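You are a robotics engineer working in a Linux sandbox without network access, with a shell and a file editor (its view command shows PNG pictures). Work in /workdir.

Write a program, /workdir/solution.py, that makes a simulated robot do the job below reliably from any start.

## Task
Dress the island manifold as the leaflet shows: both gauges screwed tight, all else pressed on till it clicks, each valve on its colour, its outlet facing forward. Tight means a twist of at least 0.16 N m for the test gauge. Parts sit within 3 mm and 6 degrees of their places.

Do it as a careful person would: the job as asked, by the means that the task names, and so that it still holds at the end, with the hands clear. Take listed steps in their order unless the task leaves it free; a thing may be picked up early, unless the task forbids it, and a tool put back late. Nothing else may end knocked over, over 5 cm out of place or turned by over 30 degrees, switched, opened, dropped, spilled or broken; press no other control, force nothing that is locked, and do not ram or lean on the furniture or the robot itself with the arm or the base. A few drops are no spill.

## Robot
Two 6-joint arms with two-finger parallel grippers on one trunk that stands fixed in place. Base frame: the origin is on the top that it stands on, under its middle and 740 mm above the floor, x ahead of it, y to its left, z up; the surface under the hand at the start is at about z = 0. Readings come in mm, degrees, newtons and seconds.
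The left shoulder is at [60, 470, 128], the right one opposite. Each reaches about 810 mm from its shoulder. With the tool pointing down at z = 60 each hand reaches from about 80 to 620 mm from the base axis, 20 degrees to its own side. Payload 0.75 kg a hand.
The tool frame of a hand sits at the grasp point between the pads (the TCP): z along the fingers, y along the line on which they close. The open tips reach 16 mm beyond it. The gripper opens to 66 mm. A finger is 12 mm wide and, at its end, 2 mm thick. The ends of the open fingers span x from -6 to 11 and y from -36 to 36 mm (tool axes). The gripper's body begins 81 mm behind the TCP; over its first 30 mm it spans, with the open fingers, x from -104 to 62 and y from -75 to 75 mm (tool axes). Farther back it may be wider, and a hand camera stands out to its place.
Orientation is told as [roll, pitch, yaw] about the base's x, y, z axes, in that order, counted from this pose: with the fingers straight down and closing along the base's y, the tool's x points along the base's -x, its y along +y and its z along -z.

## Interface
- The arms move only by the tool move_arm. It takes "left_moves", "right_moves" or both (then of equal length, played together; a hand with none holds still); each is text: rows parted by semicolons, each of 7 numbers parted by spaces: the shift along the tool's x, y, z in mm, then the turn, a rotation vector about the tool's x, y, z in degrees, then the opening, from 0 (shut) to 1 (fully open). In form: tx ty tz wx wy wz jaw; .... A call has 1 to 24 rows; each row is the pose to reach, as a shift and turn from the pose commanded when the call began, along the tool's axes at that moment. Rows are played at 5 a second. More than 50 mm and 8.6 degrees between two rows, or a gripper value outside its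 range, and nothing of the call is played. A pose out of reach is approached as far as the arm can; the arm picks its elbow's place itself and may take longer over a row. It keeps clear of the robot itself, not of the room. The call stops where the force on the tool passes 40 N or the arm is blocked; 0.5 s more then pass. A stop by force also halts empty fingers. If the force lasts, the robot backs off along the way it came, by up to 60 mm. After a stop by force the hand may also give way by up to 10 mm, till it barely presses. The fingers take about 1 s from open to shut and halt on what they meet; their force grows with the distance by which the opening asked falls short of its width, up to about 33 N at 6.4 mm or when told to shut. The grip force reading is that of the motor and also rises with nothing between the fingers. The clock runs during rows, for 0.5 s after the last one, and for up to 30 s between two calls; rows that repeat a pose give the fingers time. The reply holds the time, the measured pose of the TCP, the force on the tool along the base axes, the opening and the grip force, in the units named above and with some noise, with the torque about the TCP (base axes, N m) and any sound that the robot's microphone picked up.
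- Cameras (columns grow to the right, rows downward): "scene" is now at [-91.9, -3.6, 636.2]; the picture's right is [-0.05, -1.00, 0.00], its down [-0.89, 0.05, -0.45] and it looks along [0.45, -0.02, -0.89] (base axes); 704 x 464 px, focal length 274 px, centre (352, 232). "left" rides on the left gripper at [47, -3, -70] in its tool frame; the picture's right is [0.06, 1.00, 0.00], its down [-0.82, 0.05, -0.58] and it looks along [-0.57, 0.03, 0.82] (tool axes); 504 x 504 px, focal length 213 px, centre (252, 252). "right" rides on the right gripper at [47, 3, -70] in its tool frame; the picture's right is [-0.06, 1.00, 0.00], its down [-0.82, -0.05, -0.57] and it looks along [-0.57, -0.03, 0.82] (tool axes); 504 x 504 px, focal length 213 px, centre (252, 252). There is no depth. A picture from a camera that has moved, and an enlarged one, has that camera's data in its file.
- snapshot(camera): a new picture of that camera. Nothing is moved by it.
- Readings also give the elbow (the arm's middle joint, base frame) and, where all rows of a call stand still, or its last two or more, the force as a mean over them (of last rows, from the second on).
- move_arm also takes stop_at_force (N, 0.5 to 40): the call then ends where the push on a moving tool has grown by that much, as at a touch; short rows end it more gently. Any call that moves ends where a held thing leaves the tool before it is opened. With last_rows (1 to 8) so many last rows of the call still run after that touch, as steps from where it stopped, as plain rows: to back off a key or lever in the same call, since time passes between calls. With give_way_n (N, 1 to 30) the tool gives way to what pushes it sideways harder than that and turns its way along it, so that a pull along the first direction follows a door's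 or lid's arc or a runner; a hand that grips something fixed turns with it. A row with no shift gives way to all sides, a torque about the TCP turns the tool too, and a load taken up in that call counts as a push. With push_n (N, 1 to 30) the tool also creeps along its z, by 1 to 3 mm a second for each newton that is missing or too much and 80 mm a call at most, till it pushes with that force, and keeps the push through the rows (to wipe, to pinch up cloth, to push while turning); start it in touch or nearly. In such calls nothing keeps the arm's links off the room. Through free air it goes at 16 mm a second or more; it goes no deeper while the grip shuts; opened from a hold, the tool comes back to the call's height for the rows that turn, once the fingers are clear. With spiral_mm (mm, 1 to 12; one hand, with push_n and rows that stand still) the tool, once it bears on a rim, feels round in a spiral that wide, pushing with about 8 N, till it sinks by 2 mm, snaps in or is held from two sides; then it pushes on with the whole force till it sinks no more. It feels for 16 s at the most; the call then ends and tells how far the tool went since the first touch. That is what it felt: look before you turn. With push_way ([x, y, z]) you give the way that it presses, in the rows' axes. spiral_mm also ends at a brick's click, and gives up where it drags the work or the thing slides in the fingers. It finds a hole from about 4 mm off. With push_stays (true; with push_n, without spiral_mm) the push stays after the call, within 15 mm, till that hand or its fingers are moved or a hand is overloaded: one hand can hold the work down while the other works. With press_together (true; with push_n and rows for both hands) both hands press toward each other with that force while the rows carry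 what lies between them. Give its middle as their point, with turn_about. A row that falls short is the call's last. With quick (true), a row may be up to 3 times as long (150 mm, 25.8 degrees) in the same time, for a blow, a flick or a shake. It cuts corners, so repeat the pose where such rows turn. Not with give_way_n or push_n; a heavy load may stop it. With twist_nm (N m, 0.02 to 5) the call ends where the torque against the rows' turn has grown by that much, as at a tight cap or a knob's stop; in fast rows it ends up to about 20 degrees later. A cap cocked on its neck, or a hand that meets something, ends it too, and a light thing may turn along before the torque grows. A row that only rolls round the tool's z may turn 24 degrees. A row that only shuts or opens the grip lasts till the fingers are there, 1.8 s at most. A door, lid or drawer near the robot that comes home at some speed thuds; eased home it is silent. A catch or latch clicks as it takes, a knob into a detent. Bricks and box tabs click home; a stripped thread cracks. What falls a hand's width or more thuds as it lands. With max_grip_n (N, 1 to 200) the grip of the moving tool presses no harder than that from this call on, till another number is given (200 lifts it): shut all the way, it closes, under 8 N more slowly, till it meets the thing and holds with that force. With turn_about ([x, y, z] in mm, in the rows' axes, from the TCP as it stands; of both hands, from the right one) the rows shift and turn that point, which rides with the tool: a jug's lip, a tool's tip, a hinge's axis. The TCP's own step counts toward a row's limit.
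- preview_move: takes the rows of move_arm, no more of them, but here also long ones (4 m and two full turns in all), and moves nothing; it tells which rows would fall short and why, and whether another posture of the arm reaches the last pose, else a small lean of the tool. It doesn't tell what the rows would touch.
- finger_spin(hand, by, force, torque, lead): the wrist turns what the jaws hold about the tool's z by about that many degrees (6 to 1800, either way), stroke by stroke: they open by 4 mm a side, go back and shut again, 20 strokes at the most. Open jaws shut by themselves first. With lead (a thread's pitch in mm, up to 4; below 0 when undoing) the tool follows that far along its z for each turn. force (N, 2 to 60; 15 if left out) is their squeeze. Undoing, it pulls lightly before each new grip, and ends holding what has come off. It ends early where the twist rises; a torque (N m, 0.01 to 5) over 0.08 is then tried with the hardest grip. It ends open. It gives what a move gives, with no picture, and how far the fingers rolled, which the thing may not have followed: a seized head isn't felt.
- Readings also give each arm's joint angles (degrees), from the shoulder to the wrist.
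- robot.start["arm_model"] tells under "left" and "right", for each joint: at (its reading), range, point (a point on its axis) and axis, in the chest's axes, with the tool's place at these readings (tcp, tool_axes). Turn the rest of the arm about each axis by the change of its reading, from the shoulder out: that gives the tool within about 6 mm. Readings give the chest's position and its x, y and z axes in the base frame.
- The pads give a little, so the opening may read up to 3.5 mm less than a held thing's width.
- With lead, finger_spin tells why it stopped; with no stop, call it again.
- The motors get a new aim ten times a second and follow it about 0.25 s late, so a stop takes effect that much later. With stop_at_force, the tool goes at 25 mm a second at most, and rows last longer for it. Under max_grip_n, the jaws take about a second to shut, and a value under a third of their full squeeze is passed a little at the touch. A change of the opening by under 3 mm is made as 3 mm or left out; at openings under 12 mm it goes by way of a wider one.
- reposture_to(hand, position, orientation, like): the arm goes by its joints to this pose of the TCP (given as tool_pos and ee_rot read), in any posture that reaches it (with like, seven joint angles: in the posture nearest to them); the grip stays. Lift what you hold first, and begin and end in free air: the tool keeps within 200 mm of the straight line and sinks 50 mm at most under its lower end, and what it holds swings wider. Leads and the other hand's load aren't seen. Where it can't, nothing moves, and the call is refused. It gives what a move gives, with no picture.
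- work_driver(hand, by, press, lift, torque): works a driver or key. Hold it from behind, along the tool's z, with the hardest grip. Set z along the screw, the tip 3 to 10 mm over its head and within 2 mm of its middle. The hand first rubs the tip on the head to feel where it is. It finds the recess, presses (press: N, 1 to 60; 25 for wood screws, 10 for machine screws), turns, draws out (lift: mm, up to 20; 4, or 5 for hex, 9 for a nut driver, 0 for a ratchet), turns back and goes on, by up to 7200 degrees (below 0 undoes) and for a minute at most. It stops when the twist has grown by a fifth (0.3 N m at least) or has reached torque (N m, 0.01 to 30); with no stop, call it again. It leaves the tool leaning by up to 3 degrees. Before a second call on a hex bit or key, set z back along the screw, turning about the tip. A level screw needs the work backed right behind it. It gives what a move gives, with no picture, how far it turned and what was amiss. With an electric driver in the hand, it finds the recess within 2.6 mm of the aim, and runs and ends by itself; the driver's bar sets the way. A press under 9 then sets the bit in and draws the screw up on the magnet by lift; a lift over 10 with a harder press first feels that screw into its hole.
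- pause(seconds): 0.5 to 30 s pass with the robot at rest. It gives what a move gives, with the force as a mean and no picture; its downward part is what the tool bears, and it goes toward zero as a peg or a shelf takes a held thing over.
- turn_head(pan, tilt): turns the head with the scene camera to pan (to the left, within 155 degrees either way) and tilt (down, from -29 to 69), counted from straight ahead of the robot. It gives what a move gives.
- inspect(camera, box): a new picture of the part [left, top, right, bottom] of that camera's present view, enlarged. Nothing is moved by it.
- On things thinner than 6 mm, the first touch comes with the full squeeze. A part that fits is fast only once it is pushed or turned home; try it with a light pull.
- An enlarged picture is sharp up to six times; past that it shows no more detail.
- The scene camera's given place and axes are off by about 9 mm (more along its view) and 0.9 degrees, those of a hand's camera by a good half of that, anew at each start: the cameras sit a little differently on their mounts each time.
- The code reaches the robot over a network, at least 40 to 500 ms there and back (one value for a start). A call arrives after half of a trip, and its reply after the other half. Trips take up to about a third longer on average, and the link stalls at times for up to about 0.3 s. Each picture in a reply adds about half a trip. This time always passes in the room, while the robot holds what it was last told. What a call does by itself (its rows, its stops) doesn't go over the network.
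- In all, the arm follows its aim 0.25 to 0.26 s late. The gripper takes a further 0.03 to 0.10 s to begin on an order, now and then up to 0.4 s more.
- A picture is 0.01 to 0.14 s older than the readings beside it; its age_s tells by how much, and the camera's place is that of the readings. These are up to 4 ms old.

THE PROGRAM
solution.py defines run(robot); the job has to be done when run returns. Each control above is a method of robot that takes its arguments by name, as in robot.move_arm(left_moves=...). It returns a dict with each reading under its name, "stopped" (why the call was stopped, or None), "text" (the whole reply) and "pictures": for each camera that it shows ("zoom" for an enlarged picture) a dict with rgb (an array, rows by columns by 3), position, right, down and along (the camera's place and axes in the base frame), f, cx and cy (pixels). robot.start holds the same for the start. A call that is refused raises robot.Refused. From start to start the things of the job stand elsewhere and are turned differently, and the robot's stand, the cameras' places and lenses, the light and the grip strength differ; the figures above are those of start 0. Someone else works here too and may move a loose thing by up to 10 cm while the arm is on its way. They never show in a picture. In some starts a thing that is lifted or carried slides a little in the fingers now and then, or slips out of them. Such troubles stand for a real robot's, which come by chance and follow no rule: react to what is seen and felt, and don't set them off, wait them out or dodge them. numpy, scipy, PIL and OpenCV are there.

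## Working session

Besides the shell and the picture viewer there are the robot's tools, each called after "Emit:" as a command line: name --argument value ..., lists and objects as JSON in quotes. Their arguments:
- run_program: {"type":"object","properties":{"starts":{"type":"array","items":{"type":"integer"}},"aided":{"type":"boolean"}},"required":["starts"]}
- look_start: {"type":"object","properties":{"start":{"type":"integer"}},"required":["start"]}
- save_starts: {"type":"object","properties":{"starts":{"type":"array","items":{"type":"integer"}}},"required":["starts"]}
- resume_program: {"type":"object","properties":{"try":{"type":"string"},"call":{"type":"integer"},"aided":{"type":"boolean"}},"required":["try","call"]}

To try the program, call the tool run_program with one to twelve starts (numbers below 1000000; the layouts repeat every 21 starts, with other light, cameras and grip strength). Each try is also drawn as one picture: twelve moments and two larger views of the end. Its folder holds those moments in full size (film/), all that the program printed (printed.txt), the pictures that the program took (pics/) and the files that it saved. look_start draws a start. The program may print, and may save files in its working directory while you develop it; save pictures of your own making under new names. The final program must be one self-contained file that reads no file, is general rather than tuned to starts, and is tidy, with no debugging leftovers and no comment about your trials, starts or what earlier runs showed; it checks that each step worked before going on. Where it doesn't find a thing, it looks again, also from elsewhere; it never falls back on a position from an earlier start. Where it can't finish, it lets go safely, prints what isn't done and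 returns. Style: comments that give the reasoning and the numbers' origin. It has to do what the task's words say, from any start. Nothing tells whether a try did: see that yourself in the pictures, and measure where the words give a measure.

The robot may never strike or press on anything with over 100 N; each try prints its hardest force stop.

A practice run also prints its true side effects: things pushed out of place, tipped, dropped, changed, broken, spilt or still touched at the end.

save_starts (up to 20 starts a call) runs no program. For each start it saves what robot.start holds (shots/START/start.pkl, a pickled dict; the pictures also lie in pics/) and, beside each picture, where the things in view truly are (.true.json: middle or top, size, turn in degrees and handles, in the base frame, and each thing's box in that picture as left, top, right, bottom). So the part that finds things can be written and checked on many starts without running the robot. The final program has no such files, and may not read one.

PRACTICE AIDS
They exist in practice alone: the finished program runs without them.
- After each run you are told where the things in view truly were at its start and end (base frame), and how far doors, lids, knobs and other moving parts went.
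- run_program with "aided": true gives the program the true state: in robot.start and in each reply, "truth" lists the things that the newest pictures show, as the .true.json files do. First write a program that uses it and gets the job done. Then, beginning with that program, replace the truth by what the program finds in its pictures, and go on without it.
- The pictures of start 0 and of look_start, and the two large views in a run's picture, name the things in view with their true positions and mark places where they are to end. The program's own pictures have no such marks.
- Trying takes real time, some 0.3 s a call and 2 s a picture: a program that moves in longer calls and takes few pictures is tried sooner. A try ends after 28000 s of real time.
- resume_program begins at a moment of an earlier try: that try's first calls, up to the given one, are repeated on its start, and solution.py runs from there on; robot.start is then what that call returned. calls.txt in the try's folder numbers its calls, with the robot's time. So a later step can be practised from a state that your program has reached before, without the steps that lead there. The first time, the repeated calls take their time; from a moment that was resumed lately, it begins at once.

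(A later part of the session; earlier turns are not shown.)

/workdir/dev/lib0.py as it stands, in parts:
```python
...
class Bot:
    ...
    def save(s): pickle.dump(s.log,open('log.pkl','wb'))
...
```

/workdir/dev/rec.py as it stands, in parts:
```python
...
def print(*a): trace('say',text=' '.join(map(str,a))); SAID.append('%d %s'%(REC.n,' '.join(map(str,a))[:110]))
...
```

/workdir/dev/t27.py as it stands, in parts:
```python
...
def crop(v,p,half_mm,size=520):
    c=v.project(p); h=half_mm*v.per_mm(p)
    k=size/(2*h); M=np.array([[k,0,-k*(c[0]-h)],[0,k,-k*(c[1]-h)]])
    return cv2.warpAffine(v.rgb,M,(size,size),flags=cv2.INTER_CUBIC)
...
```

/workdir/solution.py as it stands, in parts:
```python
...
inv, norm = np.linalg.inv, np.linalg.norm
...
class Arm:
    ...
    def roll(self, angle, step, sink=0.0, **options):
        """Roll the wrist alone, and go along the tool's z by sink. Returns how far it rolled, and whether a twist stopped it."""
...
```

View /tmp/caps.png

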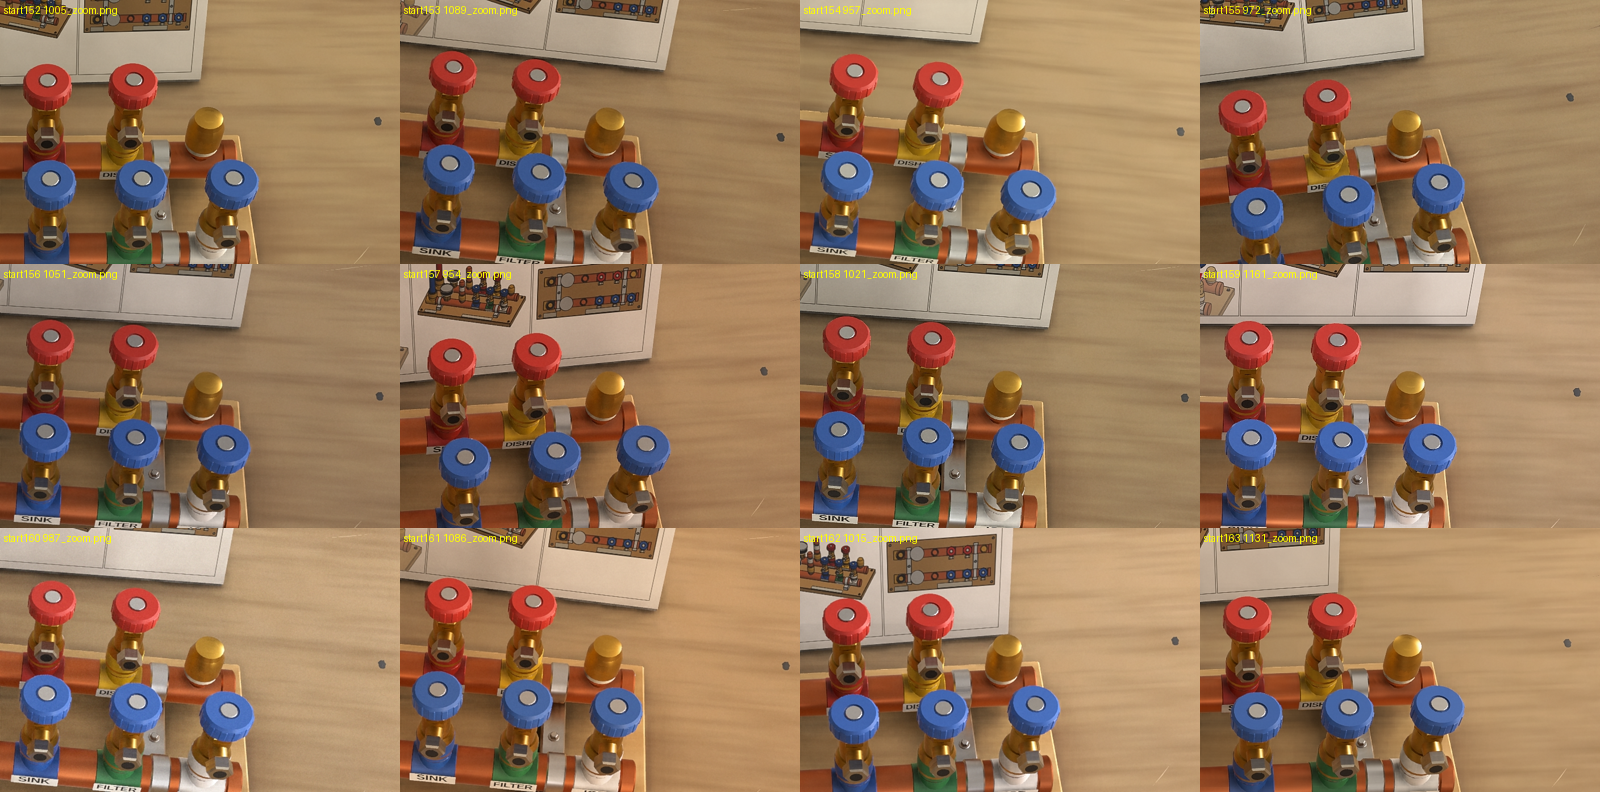

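View /workdir/runs/055_start162/film.png

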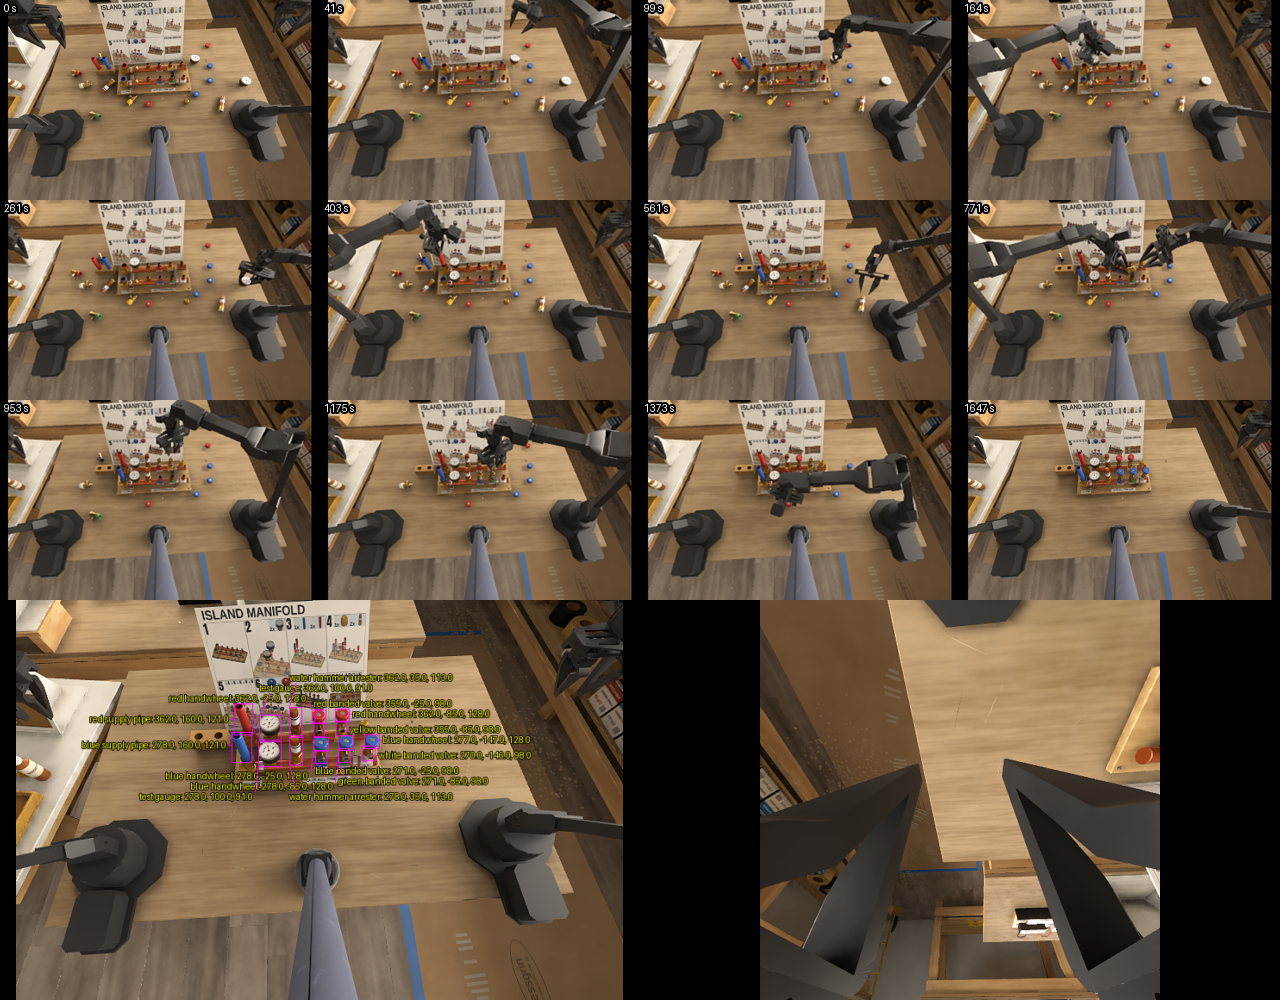

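```bash
cd /workdir; for d in runs/055_start*; do echo "== $d"; cat $d/printed.txt; cmp $d/solution.py solution.py; done; head -5 runs/055_start152/calls.txt | cut -c1-250; grep -n "def screw" -A75 solution.py | head -150
```

```text
== runs/055_start152
The manifold is dressed.
== runs/055_start153
The manifold is dressed.
== runs/055_start154
The manifold is dressed.
== runs/055_start155
The manifold is dressed.
== runs/055_start156
back gauge: the right arm was stopped: stopped in row 5 (right hand): the held thing left the tool; the commanded pose is now the measured one
back gauge: the left hand doesn't see the gauge in the other
front green valve: the left arm was stopped: stopped in row 5 (left hand): the held thing left the tool; the commanded pose is now the measured one
The manifold is dressed.
== runs/055_start157
back yellow valve: the left arm was stopped: stopped in row 5 (left hand): the held thing left the tool; the commanded pose is now the measured one
back yellow valve: the left arm was stopped: stopped in row 1 (left hand): the held thing left the tool; the commanded pose is now the measured one
The manifold is dressed.
== runs/055_start158
The manifold is dressed.
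== runs/055_start159
front blue valve: the right hand doesn't see the blue valve in the other
The manifold is dressed.
== runs/055_start160
The manifold is dressed.
== runs/055_start161
The manifold is dressed.
== runs/055_start162
The manifold is dressed.
== runs/055_start163
front gauge: the right arm was stopped: stopped in row 5 (right hand): the held thing left the tool; the commanded pose is now the measured one
back cap: the cap has slid in the fingers
back cap: the right arm was stopped: stopped in row 5 (right hand): the held thing left the tool; the commanded pose is now the measured one
The manifold is dressed.
1 0.9 s reposture_to
2 2.9 s move_arm
3 3.9 s reposture_to
4 5.3 s move_arm
5 5.6 s snapshot
2297:def screw(part, height):
2298-    """Screw the held gauge down from so high above home, stroke by stroke. It is tight once a new grip meets the twist again."""
2299-    arm, due, turned, tight_at = part.hand, 360 * height / PITCH, 0, -np.inf
2300-    while turned < due + 900:
2301-        arm.set_jaw(0, max_grip_n=SCREW_GRIP if turned < due + 300 else 200)
2302-        if not still_held(part):
2303-            return False
2304-        twisted = False
2305-        while not twisted and (left := STROKE - arm.joints[5]) > 10:
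2306-            # A stop takes effect late, so the last half turn goes slowly.
2307-            fast = due - 150 - turned
2308-            angle, step = (min(left, fast), 24) if fast > 10 and np.isinf(tight_at) else (min(left, 140), 6)
2309-            rolled, twisted = arm.roll(angle, step, PITCH * angle / 360 * (turned < due + 50), twist_nm=TIGHT)
2310-            turned += max(rolled, 5)
2311-        if twisted and turned - tight_at < 45:
2312-            return True
2313-        tight_at = turned if twisted else tight_at
2314-        arm.set_jaw(part.width + 2 * LEAVE_PLAY + 2)
2315-        arm.roll(min((STROKE - 100 if twisted else -STROKE) - arm.joints[5], -10), 24)
2316-    return False
2317-
2318-
2319-def straighten(part, angle):
2320-    """Turn the held valve on its stub, bearing down on it. The wrist gives, so it is turned on till its readings say so."""
2321-    arm, valve = part.hand, part.hand.tool @ part.grip
2322-    lead = left = angle
2323-    for _ in range(5):
2324-        arm.insist(arm.follow(arm.joints_at(shift(z=-4) @ valve @ rot_z(lead) @ inv(part.grip)), 3))
2325-        left = angle - to_step(inv(valve) @ arm.tool @ part.grip)[5]
2326-        if abs(left) < 0.8:
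2327-            break
2328-        lead += np.clip(left, -3, 3)
2329-    ease_off(arm, arm.tool)
2330-
2331-
2332-def sight_seated(world, part, seat, views, manifold):
2333-    """Measure how a part sits on a seat, and note that as its pose. False if it isn't there."""
2334-    home, lift = manifold @ seat.pose, manifold @ inv(world.manifold)
2335-    others = placed(world.things(part), lift)
2336-    heights, yaws = grid(np.arange(0, seat.depth, 3), range(0, 360, 10) if part.kind.outlet else [0]).T
2337-    poses, votes = home @ shift(z=heights) @ rot_z(yaws), -0.002 * heights
2338-    for view in views:
2339-        view.uncover()
2340-        view.cover(others + view.screens, -5)
2341-        votes = votes + [evidence(view, *skin_in_view(part.kind.shape, pose, view)[:2])[0].mean() for pose in poses]
2342-    starts = [poses[votes.argmax()]] + [lift @ part.pose] * (part.seat is seat)
2343-    fit = max((fit_kind(part.kind, start, views, others, home, (1, 1, 4, 2, 2, 8), (4, 2, 1.2, 1)) for start in starts),
2344-              key=lambda found: found.count)
2345-    miss = to_step(inv(home) @ fit.pose)
2346-    if votes.max() < 0.1 or fit.share < 0.35 or fit.count < 30 or norm(miss[:2]) > 4:
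2347-        return False
2348-    part.seat, part.pose = seat, seat_pose(world, seat) @ shift(z=max(miss[2], 0)) @ rot_z(miss[5] * bool(part.kind.outlet))
2349-    return True
2350-
2351-
2352-def check_seated(world, part, arm):
2353-    """See that the part is on its seat, and how. Returns the manifold's pose in the arm's reckoning."""
2354-    views, manifold = sight_seat(world, arm, part.seat)
2355-    if not sight_seated(world, part, part.seat, views, manifold):
2356-        world.lose(part)
2357-        raise Trouble(f"the {part.kind.name} didn't stay on its seat")
2358-    part.suspect |= part.home and world.seated_miss(part)[2] > 2.5
2359-    return manifold
2360-
2361-
2362-def drive_home(world, part, seat, tool, clicks):
2363-    """Screw or press the entered part till the tool is at that pose, and let it go. False if it was only on the rim."""
2364-    arm, stays = part.hand, True
2365-    try:
2366-        if part.kind is GAUGE:
2367-            arm.advance(shift(z=THREAD - 1.5) @ tool, 3)
2368-            part.home = screw(part, THREAD)
2369-        else:
2370-            sank = arm.clicks > clicks or press(arm, tool, 4, HELD_PUSH, SEAL)
2371-            stays = part.home = arm.clicks > clicks
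2372-            if sank and not stays:                          # a part that swings aside in the fingers lets the hand sink too
```

```bash
cd /workdir; python3 - <<'E'
import glob,os
from PIL import Image, ImageDraw
tiles=[]
for s in (152,156,162,163):
    d=f'runs/055_start{s}'
    fs=sorted(glob.glob(d+'/pics/*_zoom.png'),key=lambda f:int(os.path.basename(f).split('_')[0]))
    im=Image.open(fs[-8]).convert('RGB'); w,h=im.size
    im=im.crop((w//2-80,h//2-90,w//2+80,h//2+90)).resize((400,450),Image.LANCZOS)
    ImageDraw.Draw(im).text((4,4),str(s),fill=(255,255,0)); tiles.append(im)
S=Image.new('RGB',(1600,450))
for i,t in enumerate(tiles): S.paste(t,(i*400,0))
S.save('/tmp/caps2.png')
E
ls dev | tr '\n' ' '; grep -l "twist\|0.25" dev/x*.py
```

```text
_src.py ana.py ba0.py build.py cal1.py capsheet.py col0.py cols.pkl crop.py drops.py e1.py e10.py e11.py e12.py e13.py e2.py e3.py e4.py e5.py e6.py e7.py e8.py e9.py ed.py eng.py eng2.py headtest.py lib0.py lib1.py lint.py man2.pkl mk.py mkres.py models.py moved.py onlycal.py ov.py pv.py rec.py res.py slides.py t1.py t10.py t11.py t12.py t120.py t121.py t122.py t123.py t124.py t125.py t126.py t127.py t128.py t129.py t13.py t14.py t15.py t2.py t20.py t21.py t22.py t23.py t24.py t25.py t26.py t27.py t28.py t29.py t3.py t30.py t31.py t32.py t33.py t34.py t35.py t36.py t37.py t38.py t39.py t4.py t40.py t41.py t42.py t43.py t44.py t45.py t46.py t47.py t48.py t49.py t5.py t50.py t51.py t52.py t53.py t54.py t55.py t56.py t6.py t60.pkl t60.py t61.py t62.py t63.py t64.pkl t64.py t65.py t7.py t8.py t88.py t88b.py t88c.py t9.py t90.py t91.py t92.py t93.py t94.py t95.py t96.py t97.py t98.py t_cal.py t_col.py t_det.py t_gmm.py t_plan.py tools.py x1.py x2.py x_survey.py xm.py xo.py 
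```

View /tmp/caps2.png

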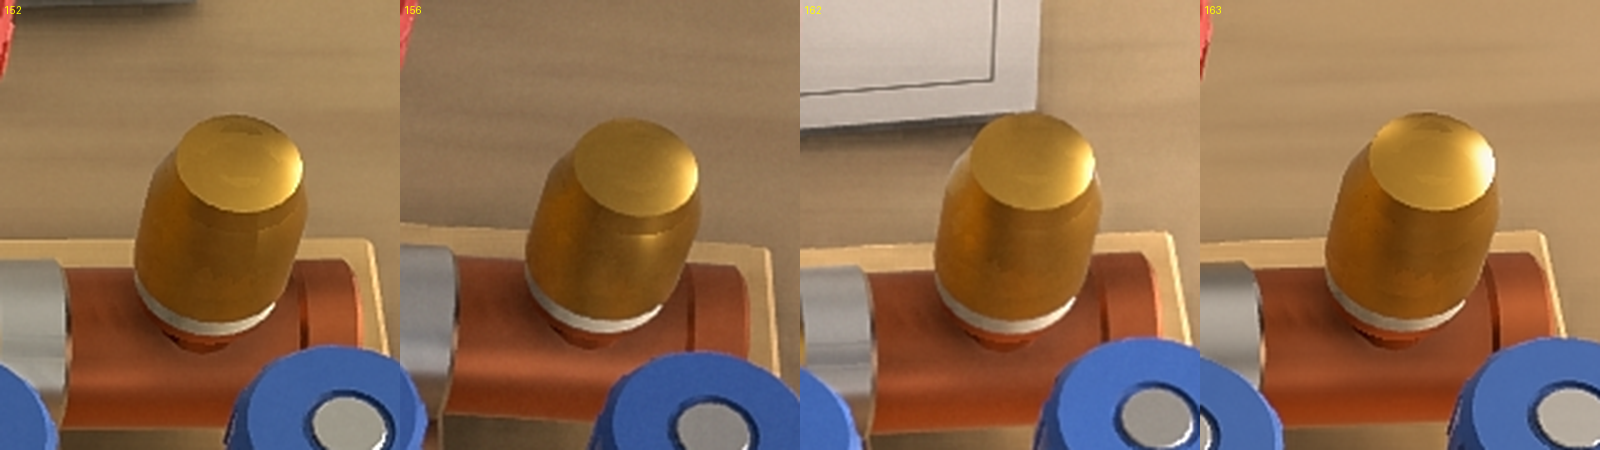

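```bash
cd /workdir; grep -n "^TIGHT\|^STROKE\|^SCREW_GRIP" solution.py; sed -n 2372,2400p solution.py; grep -n "def roll" -A22 solution.py; grep -n "def set_jaw" -A14 solution.py; grep -n "^def let_go" -A25 solution.py; sed -n 60,260p runs/055_start152/calls.txt | awk '{printf "%s:%s:%s ", $1,$2,substr($4,1,4)}'
```

```text
1740:TIGHT_PLAYS = ((3, 8), (-1.5, 30))
2204:TIGHT = 0.3                     # N m: the job asks for 0.16, and the wrist's friction may hide 0.1
2205:SCREW_GRIP = 18                 # N; the pads then slip at about 0.5 N m, which spares the thread
2206:STROKE = 150                    # the wrist rolls this far to either side of its middle
            if sank and not stays:                          # a part that swings aside in the fingers lets the hand sink too
                stays = sight_entered(world, part, seat)[1]
    finally:                                                # come what may, a part on its seat must not be pulled at
        if stays:
            part.seat = seat
            let_go(part, seat_pose(world, seat))
    return stays


def fit_part(world, part, seat, spin):
    """False if the part doesn't go on as it is held."""
    arm, clicks, home = part.hand, part.hand.clicks, seat.pose @ spin
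    tool = world.manifold @ home @ inv(part.grip)
    world.failed.append((arm, tool))                        # till it has worked
    world.travel(arm, arm.joints_at(shift(z=seat.depth + 24) @ tool))
    # Should the pictures mislead, the later tries feel round the seat.
    for aside in ((0, 0), (0, 0), (1.2, 0), (-1.2, 0), (0, 1.2), (0, -1.2)):
        manifold, entered = enter(world, part, seat, shift(*aside) @ home)
        if entered and drive_home(world, part, seat, manifold @ home @ inv(part.grip), clicks):
            world.failed.pop()
            check_seated(world, part, arm)
            return True
        arm.slide(shift(z=12) @ arm.tool, 5)
    return False


def come_to_seated(world, part, holds, gap, back):
    """Bring the better hand to the best of the holds on a seated part, but back from it. Returns hand, hold and manifold."""
    costs = [rate_at_seat(world, arm, part.pose @ holds, gap, back, world.solids(part)) for arm in world.arms]
990:    def roll(self, angle, step, sink=0.0, **options):
991-        """Roll the wrist alone, and go along the tool's z by sink. Returns how far it rolled, and whether a twist stopped it."""
992-        count = int(np.ceil(abs(angle) / step))
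993-        shares, command, before = np.arange(1, count + 1) / count, self.command, self.joints[5]
994-        went = self.send(command @ shift(z=sink * shares) @ rot_z(angle * shares), **options)
995-        rolled = self.joints[5] - before
996-        if not went and "torque" in self.stopped:
997-            # A stop makes the measured pose the command, which would let the hand sag: give it back what held it up.
998-            self.command = self.read
999-            self.send(np.array([command @ shift(z=sink * rolled / angle) @ rot_z(rolled)] * 2))
1000-            return rolled, True
1001-        self.insist(went)
1002-        return rolled, False
1003-
1004-    def set_jaw(self, gap, **options):
1005-        self.jaw = float(np.clip(gap / FULL_GAP, 0, 1))
1006-        self.send(np.array([self.command] * 2), **options)
1007-
1008-
1009-# --------------------------------------------------------------------------------------------------
1010-# The world: what is known to be where, pictures of it, and ways through it.
1011-# --------------------------------------------------------------------------------------------------
1012-
1004:    def set_jaw(self, gap, **options):
1005-        self.jaw = float(np.clip(gap / FULL_GAP, 0, 1))
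1006-        self.send(np.array([self.command] * 2), **options)
1007-
1008-
1009-# --------------------------------------------------------------------------------------------------
1010-# The world: what is known to be where, pictures of it, and ways through it.
1011-# --------------------------------------------------------------------------------------------------
1012-
1013-TRAVEL_ROOM = 16                                            # mm kept from everything on the way
1014-CARRY_MM = 20                                               # a row's length with a part in hand: one that slips isn't flung
1015-MM_PER_DEGREE = np.array([10, 10, 8, 3.5, 3.5, 2])          # the most that a joint's turn moves the hand
1016-CHANCE = np.random.default_rng(0)
1017-
1018-
2109:def let_go(part, pose):
2110-    """Open the fingers and leave the part at pose."""
2111-    arm, back = part.hand, stand_off(part.kind, inv(part.grip))
2112-    arm.set_jaw(part.width + 2 * LEAVE_PLAY + 1)
2113-    part.hand, part.pose = None, pose
2114-    withdraw(arm, back)
2115-
2116-
2117-def reach_for(world, part, pick):
2118-    """Put the open fingers round a loose part. False if the pick has to be planned anew."""
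2119-    arm, back, planned = pick.arm, stand_off(part.kind, pick.hold), part.pose @ pick.hold
2120-    world.failed.append((arm, planned))                     # till it has worked
2121-    arm.jaw = min(pick.gap / FULL_GAP, 1)
2122-    world.travel(arm, arm.joints_at(planned @ shift(z=-back)))
2123-    if not locate(world, part, world.look(arm)):
2124-        return False
2125-    tool = part.pose @ pick.hold
2126-    miss = to_step(inv(planned) @ tool)
2127-    if (norm(miss[:3]) > 20 or norm(miss[3:]) > 15 or world.lost
2128-            or np.isinf(rate(world, arm, tool[None], pick.gap, back, world.solids(part), False)[0])):
2129-        world.failed.pop()                                  # not this pick's fault: things lie otherwise than was thought
2130-        return False
2131-    arm.settle(tool @ shift(z=14 - back), tool[:3, 2], 1)
2132-    arrived = arm.advance(tool, 8) and (inv(tool) @ arm.tool)[2, 3] > -3.5
2133-    # Someone may have moved it in the meantime, so look once more.
2134-    if arrived and locate(world, part, world.look(arm)) and not world.lost:
60:131.5:move 61:133.7:move 62:134.0:snap 63:134.8:insp 64:138.0:move 65:140.6:move 66:143.2:move 67:145.8:move 68:148.4:move 69:148.7:snap 70:149.4:insp 71:152.4:move 72:155.2:move 73:157.8:move 74:160.4:move 75:162.2:move 76:163.6:move 77:163.9:snap 78:164.7:insp 79:166.4:move 80:167.6:move 81:169.6:move 82:171.4:move 83:174.9:move 84:176.6:move 85:180.1:move 86:181.5:move 87:184.9:move 88:186.7:move 89:190.3:move 90:191.7:move 91:195.1:move 92:196.9:move 93:199.5:move 94:203.9:move 95:205.7:move 96:209.1:move 97:210.9:move 98:216.2:move 99:217.4:move 100:218.8:move 101:219.8:move 102:221.4:move 103:222.8:move 104:223.9:move 105:225.3:move 106:227.2:move 107:227.5:snap 108:228.1:insp 109:231.9:repo 110:235.1:move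 111:237.1:move 112:237.4:snap 113:240.3:move 114:242.9:move 115:244.7:move 116:245.0:snap 117:247.2:move 118:249.2:move 119:249.5:snap 120:256.8:move 121:257.1:snap 122:260.0:move 123:262.6:move 124:264.4:move 125:265.8:move 126:267.6:move 127:268.7:repo 128:272.3:move 129:277.2:move 130:277.5:snap 131:280.5:move 132:283.2:move 133:286.0:move 134:288.6:move 135:291.2:move 136:293.0:move 137:293.3:snap 138:295.2:move 139:297.0:move 140:297.3:snap 141:300.4:move 142:303.0:move 143:303.3:snap 144:304.1:insp 145:307.3:move 146:309.9:move 147:312.5:move 148:315.1:move 149:317.6:move 150:317.9:snap 151:318.6:insp 152:321.6:move 153:323.4:move 154:323.7:snap 155:324.4:insp 156:326.1:move 157:327.3:move 158:330.3:move 159:332.5:move 160:335.9:move 161:337.7:move 162:341.1:move 163:342.9:move 164:346.3:move 165:348.1:move 166:351.5:move 167:353.7:move 168:357.2:move 169:359.0:move 170:360.7:move 171:366.3:move 172:368.4:move 173:369.6:move 174:371.4:move 175:372.6:move 176:374.4:move 177:375.7:move 178:376.9:move 179:378.3:move 180:380.1:move 181:380.3:snap 182:381.3:insp 183:383.3:repo 184:387.3:move 185:387.6:insp 186:388.4:insp 187:392.8:move 188:393.1:snap 189:395.9:move 190:398.5:move 191:400.9:move 192:401.2:snap 193:403.1:move 194:404.9:move 195:405.2:snap 196:407.6:move 197:409.3:move 198:411.3:move 199:411.6:snap 200:412.6:insp 201:415.6:move 202:418.2:move 203:420.8:move 204:423.4:move 205:426.0:move 206:426.3:snap 207:427.2:insp 208:430.3:move 209:432.9:move 210:434.6:move 211:435.9:move 212:436.1:snap 213:437.3:insp 214:439.4:move 215:441.0:move 216:442.8:move 217:444.0:move 218:445.2:move 219:446.4:move 220:447.6:move 221:448.8:move 222:450.0:move 223:451.7:move 224:453.6:move 225:455.6:move 226:455.9:snap 227:456.6:insp 228:458.3:repo 229:460.7:move 230:463.1:move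 231:463.4:snap 232:466.2:move 233:468.8:move 234:471.2:move 235:471.5:snap 236:473.3:move 237:475.1:move 238:475.4:snap 239:478.5:move 240:481.2:move 241:481.5:snap 242:482.3:insp 243:485.3:move 244:487.9:move 245:490.6:move 246:490.8:snap 247:491.7:insp 248:494.8:move 249:497.4:move 250:500.0:move 251:502.6:move 252:504.4:move 253:504.7:snap 254:505.6:insp 255:507.7:move 256:509.6:move 257:511.4:move 258:512.6:move 259:513.9:move 260:515.2:move 
```

```bash
cd /workdir; grep -n "^def withdraw" -A14 solution.py
cat > dev/xt.py <<'E'
"""Practice only: twist a gauge that has just been screwed down once more, and print the torque over the wrist's roll."""
import numpy as np

def run(robot):
    s = robot.start
    hand = min(("left", "right"), key=lambda h: np.linalg.norm(np.array(s[h + "_tool_pos"]) - (300, 100, 105)))
    def move(roll, jaw, rows=1, **kw):
        text = "; ".join(f"0 0 0 0 0 {roll * (i + 1) / rows} {jaw}" for i in range(rows))
        text += f"; 0 0 0 0 0 {roll} {jaw}" * 2
        return robot.move_arm(**{hand + "_moves": text}, **kw)
    def show(r):
        return r[hand + "_joint angles"][6], r[hand + "_wrist_torque"][2]
    print(hand, s[hand + "_tool_pos"], "gap", s[hand + "_finger_gap"], "roll", s[hand + "_joint angles"][6])
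    move(0, 1.0)
    move(-60, 1.0, 5)
    print("open:", [show(move(4, 1.0)) for _ in range(4)])
    r = move(0, 0, max_grip_n=200)
    base = show(r)[1]
    print("shut: gap", r[hand + "_finger_gap"], show(r))
    out = []
    for _ in range(25):
        out.append(show(move(2, 0)))
        if abs(out[-1][1]) > 0.33:
            break
    print("twist:", out)
    move(0, 1.0)
    print("after:", show(move(0, 1.0)))
E
python3 - <<'E'
import glob
for d in sorted(glob.glob('/workdir/runs/055_start*')):
    L=[l.split() for l in open(d+'/calls.txt')]
    runs=[];a=None
    for i,l in enumerate(L):
        if l[3]=='move_arm':
            a=i if a is None else a
        else:
            if a is not None and i-a>=18: runs.append((L[a][0],L[i-1][0],[round(float(L[k][1])-float(L[k-1][1]),1) for k in range(i-7,i)]))
            a=None
    print(d[-3:],runs[:3])
E
```

```text
2105:def withdraw(arm, distance):
2106-    arm.slide(arm.tool @ shift(z=-distance))
2107-
2108-
2109-def let_go(part, pose):
2110-    """Open the fingers and leave the part at pose."""
2111-    arm, back = part.hand, stand_off(part.kind, inv(part.grip))
2112-    arm.set_jaw(part.width + 2 * LEAVE_PLAY + 1)
2113-    part.hand, part.pose = None, pose
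2114-    withdraw(arm, back)
2115-
2116-
2117-def reach_for(world, part, pick):
2118-    """Put the open fingers round a loose part. False if the pick has to be planned anew."""
2119-    arm, back, planned = pick.arm, stand_off(part.kind, pick.hold), part.pose @ pick.hold
152 [('79', '106', [1.4, 1.0, 1.6, 1.4, 1.1, 1.4, 1.9]), ('156', '180', [1.8, 1.2, 1.8, 1.3, 1.2, 1.4, 1.8])]
153 [('140', '167', [1.3, 0.9, 1.7, 1.1, 1.1, 1.3, 1.7]), ('216', '240', [1.3, 1.1, 1.6, 1.6, 1.1, 1.2, 1.7])]
154 [('83', '110', [1.2, 0.9, 1.6, 1.3, 1.0, 1.3, 1.7]), ('162', '186', [1.6, 1.4, 1.7, 1.1, 1.0, 1.2, 1.7])]
155 [('92', '119', [2.4, 1.1, 1.8, 1.6, 1.2, 1.5, 1.9]), ('181', '205', [2.3, 1.7, 1.9, 1.4, 1.3, 2.3, 1.9])]
156 [('146', '173', [1.3, 1.0, 1.8, 1.3, 1.2, 1.3, 1.7]), ('231', '255', [1.8, 1.5, 1.8, 1.2, 1.2, 1.4, 1.7])]
157 [('97', '124', [2.3, 1.1, 1.8, 1.6, 1.2, 2.3, 1.9]), ('154', '181', [2.3, 1.2, 2.3, 1.5, 1.2, 1.9, 1.9])]
158 [('89', '116', [1.3, 0.9, 1.6, 1.2, 1.1, 1.4, 1.6]), ('182', '209', [1.3, 0.9, 1.6, 1.5, 1.1, 1.3, 1.6])]
159 [('100', '127', [1.5, 1.1, 1.8, 1.7, 1.4, 1.5, 2.1]), ('180', '204', [1.5, 1.5, 2.0, 1.4, 1.3, 1.5, 2.0])]
160 [('91', '118', [1.2, 0.8, 1.4, 1.1, 0.9, 1.2, 1.6]), ('164', '188', [1.4, 1.4, 1.6, 1.0, 1.0, 1.2, 1.7])]
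161 [('96', '123', [1.5, 1.1, 1.9, 1.4, 1.3, 1.5, 1.9]), ('170', '194', [1.5, 1.7, 1.7, 1.4, 1.3, 1.5, 1.9])]
162 [('97', '124', [1.2, 0.9, 1.6, 1.2, 1.1, 1.2, 1.7]), ('170', '194', [1.3, 1.0, 1.7, 1.1, 1.1, 1.2, 1.6])]
163 [('88', '115', [1.2, 1.0, 1.6, 1.1, 1.0, 1.2, 1.6]), ('217', '244', [1.2, 0.9, 1.6, 1.1, 1.1, 1.2, 1.6])]
```

```bash
cd /workdir; cp dev/xt.py solution.py
```

```text
(no output)
```

Emit:
resume_program --try "055_start152" --call 105

```text
start 152: the program ran to its end; ended at 242 s after 11 calls; force stops 0; side effects: none; picture: runs/056_start152/film.png
truly, at the start (base frame, mm): red banded valve middle [326.0, 421.0, 12.0], turned 144.0 degrees; red handwheel middle [330.0, -271.0, 10.0], turned 33.0 degrees; yellow banded valve middle [176.0, 241.0, 12.0], turned 86.0 degrees; red handwheel middle [203.0, -133.0, 10.0], turned -136.0 degrees; blue banded valve middle [193.0, 464.0, 12.0], turned -71.0 degrees; blue handwheel middle [263.0, -266.0, 10.0], turned -101.0 degrees; green banded valve middle [80.0, 259.0, 12.0], turned -41.0 degrees; blue handwheel middle [432.0, -425.0, 10.0], turned 85.0 degrees; white banded valve middle [100.0, 85.0, 12.0], turned -106.0 degrees; blue handwheel middle [448.0, -212.0, 10.0], turned -108.0 degrees; test gauge middle [189.0, 51.0, 25.0], turned 93.0 degrees; water hammer arrester middle [522.0, 356.0, 13.0], turned -105.0 degrees; red supply pipe middle [408.0, 292.0, 61.0], turned -101.0 degrees; test gauge middle [246.0, -448.0, 25.0], turned 158.0 degrees; water hammer arrester middle [97.0, -335.0, 13.0], turned -24.0 degrees; blue supply pipe middle [397.0, 237.0, 61.0], turned -101.0 degrees
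truly, at the end (base frame, mm): red banded valve middle [326.0, 421.0, 12.0], turned 144.0 degrees; red handwheel middle [330.0, -271.0, 10.0], turned 33.0 degrees; yellow banded valve middle [176.0, 241.0, 12.0], turned 86.0 degrees; red handwheel middle [203.0, -133.0, 10.0], turned -136.0 degrees; blue banded valve middle [193.0, 464.0, 12.0], turned -71.0 degrees; blue handwheel middle [263.0, -266.0, 10.0], turned -101.0 degrees; green banded valve middle [80.0, 259.0, 12.0], turned -41.0 degrees; blue handwheel middle [432.0, -425.0, 10.0], turned 85.0 degrees; white banded valve middle [100.0, 85.0, 12.0], turned -106.0 degrees; blue handwheel middle [448.0, -212.0, 10.0], turned -108.0 degrees; test gauge middle [362.0, 100.0, 91.0], turned -26.0 degrees; water hammer arrester middle [522.0, 356.0, 13.0], turned -105.0 degrees; red supply pipe middle [408.0, 292.0, 61.0], turned -101.0 degrees; test gauge middle [246.0, -448.0, 25.0], turned 158.0 degrees; water hammer arrester middle [97.0, -335.0, 13.0], turned -24.0 degrees; blue supply pipe middle [397.0, 237.0, 61.0], turned -101.0 degrees
left [365.4, 100.5, 112.1] gap 60.0 roll 57.7
open: [(113.7, 0.02), (109.4, -0.01), (105.8, -0.05), (101.8, -0.05)]
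shut: gap 49.0 (101.7, -0.02)
twist: [(101.7, 0.3), (101.6, 0.63)]
after: (97.9, 0.02)
```

Emit:
resume_program --try "055_start163" --call 243

```text
start 163: the program ran to its end; ended at 470 s after 11 calls; force stops 0; side effects: none; picture: runs/057_start163/film.png
truly, at the start (base frame, mm): red banded valve middle [324.0, 262.0, 12.0], turned -91.0 degrees; red handwheel middle [564.0, -499.0, 10.0], turned 98.0 degrees; yellow banded valve middle [211.0, 397.0, 12.0], turned -5.0 degrees; red handwheel middle [156.0, 35.0, 10.0], turned 68.0 degrees; blue banded valve middle [297.0, 190.0, 12.0], turned 24.0 degrees; blue handwheel middle [171.0, -137.0, 10.0], turned -137.0 degrees; green banded valve middle [393.0, 383.0, 12.0], turned 71.0 degrees; blue handwheel middle [233.0, -428.0, 10.0], turned -55.0 degrees; white banded valve middle [32.0, 85.0, 12.0], turned 69.0 degrees; blue handwheel middle [438.0, -196.0, 10.0], turned 9.0 degrees; test gauge middle [412.0, -291.0, 25.0], turned -161.0 degrees; water hammer arrester middle [220.0, 291.0, 13.0], turned 98.0 degrees; red supply pipe middle [434.0, 315.0, 61.0], turned -85.0 degrees; test gauge middle [195.0, -508.0, 25.0], turned 85.0 degrees; water hammer arrester middle [474.0, -384.0, 13.0], turned 50.0 degrees; blue supply pipe middle [439.0, 259.0, 61.0], turned -85.0 degrees
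truly, at the end (base frame, mm): red banded valve middle [324.0, 262.0, 12.0], turned -91.0 degrees; red handwheel middle [564.0, -499.0, 10.0], turned 98.0 degrees; yellow banded valve middle [211.0, 397.0, 12.0], turned -5.0 degrees; red handwheel middle [156.0, 35.0, 10.0], turned 68.0 degrees; blue banded valve middle [297.0, 190.0, 12.0], turned 24.0 degrees; blue handwheel middle [171.0, -137.0, 10.0], turned -137.0 degrees; green banded valve middle [393.0, 383.0, 12.0], turned 71.0 degrees; blue handwheel middle [233.0, -428.0, 10.0], turned -55.0 degrees; white banded valve middle [32.0, 85.0, 12.0], turned 69.0 degrees; blue handwheel middle [438.0, -196.0, 10.0], turned 9.0 degrees; water hammer arrester middle [220.0, 291.0, 13.0], turned 98.0 degrees; red supply pipe middle [434.0, 315.0, 61.0], turned -85.0 degrees; test gauge middle [278.0, 50.0, 91.0], turned -146.0 degrees; water hammer arrester middle [474.0, -384.0, 13.0], turned 50.0 degrees; blue supply pipe middle [439.0, 259.0, 61.0], turned -85.0 degrees; brass stop end middle [304.0, -444.0, 16.0], turned 144.0 degrees
left [273.1, 48.8, 110.4] gap 59.8 roll 122.5
open: [(171.6, 0.02), (167.6, 0.0), (163.3, 0.02), (159.3, 0.01)]
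shut: gap 49.3 (159.3, 0.0)
twist: [(159.2, 0.3), (157.4, 0.34)]
after: (155.5, 0.04)
```

Emit:
resume_program --try "055_start156" --call 172

```text
start 156: the program ran to its end; ended at 377 s after 11 calls; force stops 0; side effects: none; picture: runs/058_start156/film.png
truly, at the start (base frame, mm): red banded valve middle [370.0, 243.0, 12.0], turned 175.0 degrees; red handwheel middle [238.0, -362.0, 10.0], turned -110.0 degrees; yellow banded valve middle [297.0, 459.0, 12.0], turned -66.0 degrees; red handwheel middle [435.0, -193.0, 10.0], turned -143.0 degrees; blue banded valve middle [265.0, 375.0, 12.0], turned 62.0 degrees; blue handwheel middle [115.0, -229.0, 10.0], turned -39.0 degrees; green banded valve middle [120.0, 170.0, 12.0], turned -154.0 degrees; blue handwheel middle [346.0, -449.0, 10.0], turned -8.0 degrees; white banded valve middle [442.0, 81.0, 12.0], turned 108.0 degrees; blue handwheel middle [125.0, -40.0, 10.0], turned -159.0 degrees; test gauge middle [532.0, -375.0, 25.0], turned -91.0 degrees; water hammer arrester middle [164.0, 310.0, 13.0], turned 98.0 degrees; red supply pipe middle [405.0, 391.0, 61.0], turned -54.0 degrees; test gauge middle [301.0, -260.0, 25.0], turned 158.0 degrees; water hammer arrester middle [459.0, -288.0, 13.0], turned 168.0 degrees; blue supply pipe middle [438.0, 346.0, 61.0], turned -54.0 degrees
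truly, at the end (base frame, mm): red banded valve middle [370.0, 243.0, 12.0], turned 175.0 degrees; red handwheel middle [238.0, -362.0, 10.0], turned -110.0 degrees; yellow banded valve middle [297.0, 459.0, 12.0], turned -66.0 degrees; red handwheel middle [435.0, -193.0, 10.0], turned -143.0 degrees; blue banded valve middle [265.0, 375.0, 12.0], turned 62.0 degrees; blue handwheel middle [115.0, -229.0, 10.0], turned -39.0 degrees; green banded valve middle [120.0, 170.0, 12.0], turned -154.0 degrees; blue handwheel middle [346.0, -449.0, 10.0], turned -8.0 degrees; white banded valve middle [276.0, 275.0, 12.0], turned -39.0 degrees; blue handwheel middle [125.0, -40.0, 10.0], turned -159.0 degrees; test gauge middle [532.0, -375.0, 25.0], turned -91.0 degrees; water hammer arrester middle [164.0, 310.0, 13.0], turned 98.0 degrees; red supply pipe middle [405.0, 391.0, 61.0], turned -54.0 degrees; test gauge middle [362.0, 100.0, 91.0], turned -16.0 degrees; water hammer arrester middle [459.0, -288.0, 13.0], turned 168.0 degrees; blue supply pipe middle [438.0, 346.0, 61.0], turned -54.0 degrees
left [360.8, 96.6, 116.2] gap 59.5 roll 68.0
open: [(123.8, 0.0), (120.1, 0.04), (116.2, 0.01), (112.1, 0.0)]
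shut: gap 49.2 (112.0, -0.03)
twist: [(111.8, 0.28), (110.5, 0.39)]
after: (108.2, 0.02)
```

Emit:
resume_program --try "055_start159" --call 203

```text
start 159: the program ran to its end; ended at 479 s after 11 calls; force stops 0; side effects: none; picture: runs/059_start159/film.png
truly, at the start (base frame, mm): red banded valve middle [502.0, 466.0, 12.0], turned -91.0 degrees; red handwheel middle [452.0, -115.0, 10.0], turned -44.0 degrees; yellow banded valve middle [434.0, -36.0, 12.0], turned 120.0 degrees; red handwheel middle [208.0, 137.0, 10.0], turned -3.0 degrees; blue banded valve middle [255.0, 432.0, 12.0], turned 164.0 degrees; blue handwheel middle [224.0, -332.0, 10.0], turned -110.0 degrees; green banded valve middle [513.0, 335.0, 12.0], turned -33.0 degrees; blue handwheel middle [118.0, -328.0, 10.0], turned 53.0 degrees; white banded valve middle [259.0, 281.0, 12.0], turned -154.0 degrees; blue handwheel middle [403.0, -331.0, 10.0], turned -108.0 degrees; test gauge middle [528.0, -345.0, 25.0], turned 158.0 degrees; water hammer arrester middle [52.0, 225.0, 13.0], turned 71.0 degrees; red supply pipe middle [385.0, 394.0, 61.0], turned -82.0 degrees; test gauge middle [397.0, -219.0, 25.0], turned 108.0 degrees; water hammer arrester middle [312.0, -251.0, 13.0], turned 63.0 degrees; blue supply pipe middle [392.0, 338.0, 61.0], turned -82.0 degrees
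truly, at the end (base frame, mm): red banded valve middle [502.0, 466.0, 12.0], turned -91.0 degrees; red handwheel middle [452.0, -115.0, 10.0], turned -44.0 degrees; yellow banded valve middle [434.0, -36.0, 12.0], turned 120.0 degrees; red handwheel middle [208.0, 137.0, 10.0], turned -3.0 degrees; blue banded valve middle [255.0, 432.0, 12.0], turned 164.0 degrees; blue handwheel middle [224.0, -332.0, 10.0], turned -110.0 degrees; green banded valve middle [513.0, 335.0, 12.0], turned -33.0 degrees; blue handwheel middle [118.0, -328.0, 10.0], turned 53.0 degrees; white banded valve middle [259.0, 281.0, 12.0], turned -154.0 degrees; blue handwheel middle [403.0, -331.0, 10.0], turned -108.0 degrees; test gauge middle [278.0, 100.0, 91.0], turned 19.0 degrees; water hammer arrester middle [52.0, 225.0, 13.0], turned 71.0 degrees; red supply pipe middle [385.0, 394.0, 61.0], turned -82.0 degrees; water hammer arrester middle [312.0, -251.0, 13.0], turned 63.0 degrees; blue supply pipe middle [392.0, 338.0, 61.0], turned -82.0 degrees; brass stop end middle [295.0, -342.0, 16.0], turned 106.0 degrees
left [276.8, 100.8, 107.5] gap 60.5 roll -51.0
open: [(5.1, 0.06), (1.2, -0.05), (-2.7, 0.07), (-6.8, 0.01)]
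shut: gap 49.4 (-7.0, 0.01)
twist: [(-7.0, 0.29), (-7.6, 0.54)]
after: (-10.9, 0.01)
```

Emit:
resume_program --try "055_start157" --call 180

```text
start 157: the program ran to its end; ended at 412 s after 11 calls; force stops 0; side effects: none; picture: runs/060_start157/film.png
truly, at the start (base frame, mm): red banded valve middle [500.0, 213.0, 12.0], turned 66.0 degrees; red handwheel middle [82.0, -211.0, 10.0], turned -90.0 degrees; yellow banded valve middle [129.0, 234.0, 12.0], turned -164.0 degrees; red handwheel middle [199.0, -261.0, 10.0], turned -28.0 degrees; blue banded valve middle [247.0, 446.0, 12.0], turned 176.0 degrees; blue handwheel middle [9.0, -112.0, 10.0], turned 106.0 degrees; green banded valve middle [144.0, 23.0, 12.0], turned 106.0 degrees; blue handwheel middle [366.0, -330.0, 10.0], turned 154.0 degrees; white banded valve middle [324.0, 350.0, 12.0], turned -158.0 degrees; blue handwheel middle [142.0, -193.0, 10.0], turned 152.0 degrees; test gauge middle [284.0, -421.0, 25.0], turned 0.0 degrees; water hammer arrester middle [258.0, 180.0, 13.0], turned 173.0 degrees; red supply pipe middle [385.0, 266.0, 61.0], turned -121.0 degrees; test gauge middle [292.0, -275.0, 25.0], turned -149.0 degrees; water hammer arrester middle [249.0, -554.0, 13.0], turned -29.0 degrees; blue supply pipe middle [357.0, 217.0, 61.0], turned -121.0 degrees
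truly, at the end (base frame, mm): red banded valve middle [500.0, 213.0, 12.0], turned 66.0 degrees; red handwheel middle [82.0, -211.0, 10.0], turned -90.0 degrees; yellow banded valve middle [129.0, 234.0, 12.0], turned -164.0 degrees; red handwheel middle [199.0, -261.0, 10.0], turned -28.0 degrees; blue banded valve middle [247.0, 446.0, 12.0], turned 176.0 degrees; blue handwheel middle [9.0, -112.0, 10.0], turned 106.0 degrees; green banded valve middle [144.0, 23.0, 12.0], turned 106.0 degrees; white banded valve middle [324.0, 350.0, 12.0], turned -158.0 degrees; blue handwheel middle [142.0, -193.0, 10.0], turned 152.0 degrees; test gauge middle [228.0, 50.0, 91.0], turned 38.0 degrees; water hammer arrester middle [258.0, 180.0, 13.0], turned 173.0 degrees; red supply pipe middle [385.0, 266.0, 61.0], turned -121.0 degrees; test gauge middle [312.0, 50.0, 91.0], turned 77.0 degrees; water hammer arrester middle [249.0, -554.0, 13.0], turned -29.0 degrees; blue supply pipe middle [357.0, 217.0, 61.0], turned -121.0 degrees; brass stop end middle [160.0, -101.0, 16.0], turned 83.0 degrees
right [223.3, 49.7, 115.3] gap 60.2 roll -89.1
open: [(-145.9, -0.01), (-141.9, 0.0), (-137.7, 0.01), (-134.0, 0.03)]
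shut: gap 49.0 (-133.8, -0.03)
twist: [(-133.8, 0.27), (-132.1, 0.37)]
after: (-129.8, 0.03)
```

Emit:
resume_program --try "055_start160" --call 117

```text
start 160: the program ran to its end; ended at 237 s after 11 calls; force stops 0; side effects: none; picture: runs/061_start160/film.png
truly, at the start (base frame, mm): red banded valve middle [590.0, 307.0, 12.0], turned -117.0 degrees; red handwheel middle [78.0, -186.0, 10.0], turned 164.0 degrees; yellow banded valve middle [439.0, 154.0, 12.0], turned 106.0 degrees; red handwheel middle [441.0, -92.0, 10.0], turned -69.0 degrees; blue banded valve middle [153.0, 268.0, 12.0], turned -4.0 degrees; blue handwheel middle [234.0, -339.0, 10.0], turned -178.0 degrees; green banded valve middle [136.0, 91.0, 12.0], turned 111.0 degrees; blue handwheel middle [280.0, -434.0, 10.0], turned 3.0 degrees; white banded valve middle [227.0, 535.0, 12.0], turned -21.0 degrees; blue handwheel middle [172.0, -17.0, 10.0], turned -169.0 degrees; test gauge middle [150.0, -169.0, 25.0], turned -16.0 degrees; water hammer arrester middle [498.0, 304.0, 13.0], turned 57.0 degrees; red supply pipe middle [365.0, 296.0, 61.0], turned -112.0 degrees; test gauge middle [296.0, -233.0, 25.0], turned 20.0 degrees; water hammer arrester middle [516.0, -270.0, 13.0], turned -112.0 degrees; blue supply pipe middle [344.0, 245.0, 61.0], turned -112.0 degrees
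truly, at the end (base frame, mm): red banded valve middle [590.0, 307.0, 12.0], turned -117.0 degrees; red handwheel middle [78.0, -186.0, 10.0], turned 164.0 degrees; yellow banded valve middle [439.0, 154.0, 12.0], turned 106.0 degrees; red handwheel middle [441.0, -92.0, 10.0], turned -69.0 degrees; blue banded valve middle [153.0, 268.0, 12.0], turned -4.0 degrees; blue handwheel middle [234.0, -339.0, 10.0], turned -178.0 degrees; green banded valve middle [136.0, 91.0, 12.0], turned 111.0 degrees; blue handwheel middle [280.0, -434.0, 10.0], turned 3.0 degrees; white banded valve middle [227.0, 535.0, 12.0], turned -21.0 degrees; blue handwheel middle [172.0, -17.0, 10.0], turned -169.0 degrees; test gauge middle [362.0, 100.0, 91.0], turned -128.0 degrees; water hammer arrester middle [498.0, 304.0, 13.0], turned 57.0 degrees; red supply pipe middle [365.0, 296.0, 61.0], turned -112.0 degrees; test gauge middle [296.0, -233.0, 25.0], turned 20.0 degrees; water hammer arrester middle [516.0, -270.0, 13.0], turned -112.0 degrees; blue supply pipe middle [344.0, 245.0, 61.0], turned -112.0 degrees
left [366.3, 103.2, 106.5] gap 60.5 roll 52.4
open: [(109.0, 0.02), (104.9, 0.02), (100.8, 0.01), (96.8, 0.01)]
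shut: gap 49.0 (96.9, -0.03)
twist: [(96.8, 0.27), (94.9, 0.37)]
after: (93.0, -0.03)
```

```bash
cd /workdir; cp final_v4.py solution.py; md5sum solution.py runs/055_start163/solution.py; python3 -c "import ast;ast.parse(open('solution.py').read());print('parses')"; grep -nE "^(import|from) " solution.py; grep -niE "\btruth\b|\btrace\(|open\(|np\.load|pickle|imwrite|\.save\(|debug|todo|trial|start [0-9]|run [0-9]|earlier run|practice" solution.py; grep -n "print(" solution.py; sed -n 1,30p solution.py
```

```text
b2279cb6e0458f95fb7785c83f5b450c  solution.py
b2279cb6e0458f95fb7785c83f5b450c  runs/055_start163/solution.py
parses
9:import collections
10:import contextlib
11:import functools
12:import heapq
13:import itertools
15:import cv2
16:import numpy as np
17:from scipy.optimize import least_squares
18:from scipy.spatial.transform import Rotation
2590:        print(f"{name}: {trouble}")
2644:    print("Not done: " + ", ".join(undone) if undone else "The manifold is dressed.")
"""Dress the island manifold as its leaflet shows.

The hands first measure the manifold, and by it the errors of their own arms. Each loose part is found by its colours and
fitted by its edges. Then, in the leaflet's order, it is taken, passed to the other hand if that one fits it better, lined up
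over its seat by sight, and screwed on till the wrist feels the twist, or pressed on till it clicks. Each step is checked, by
picture, by the fingers' gap or by the click, and what went wrong is looked for and done again.
"""

import collections
import contextlib
import functools
import heapq
import itertools

import cv2
import numpy as np
from scipy.optimize import least_squares
from scipy.spatial.transform import Rotation


class Trouble(Exception):
    """A step did not work out; the job makes the arms safe, looks again and tries anew."""


# --------------------------------------------------------------------------------------------------
# Poses: 4 x 4 matrices, or stacks of them. Lengths are in mm, angles in degrees, forces in N.
# --------------------------------------------------------------------------------------------------

X, _, Z = np.eye(3)
SAME = np.eye(4)
```

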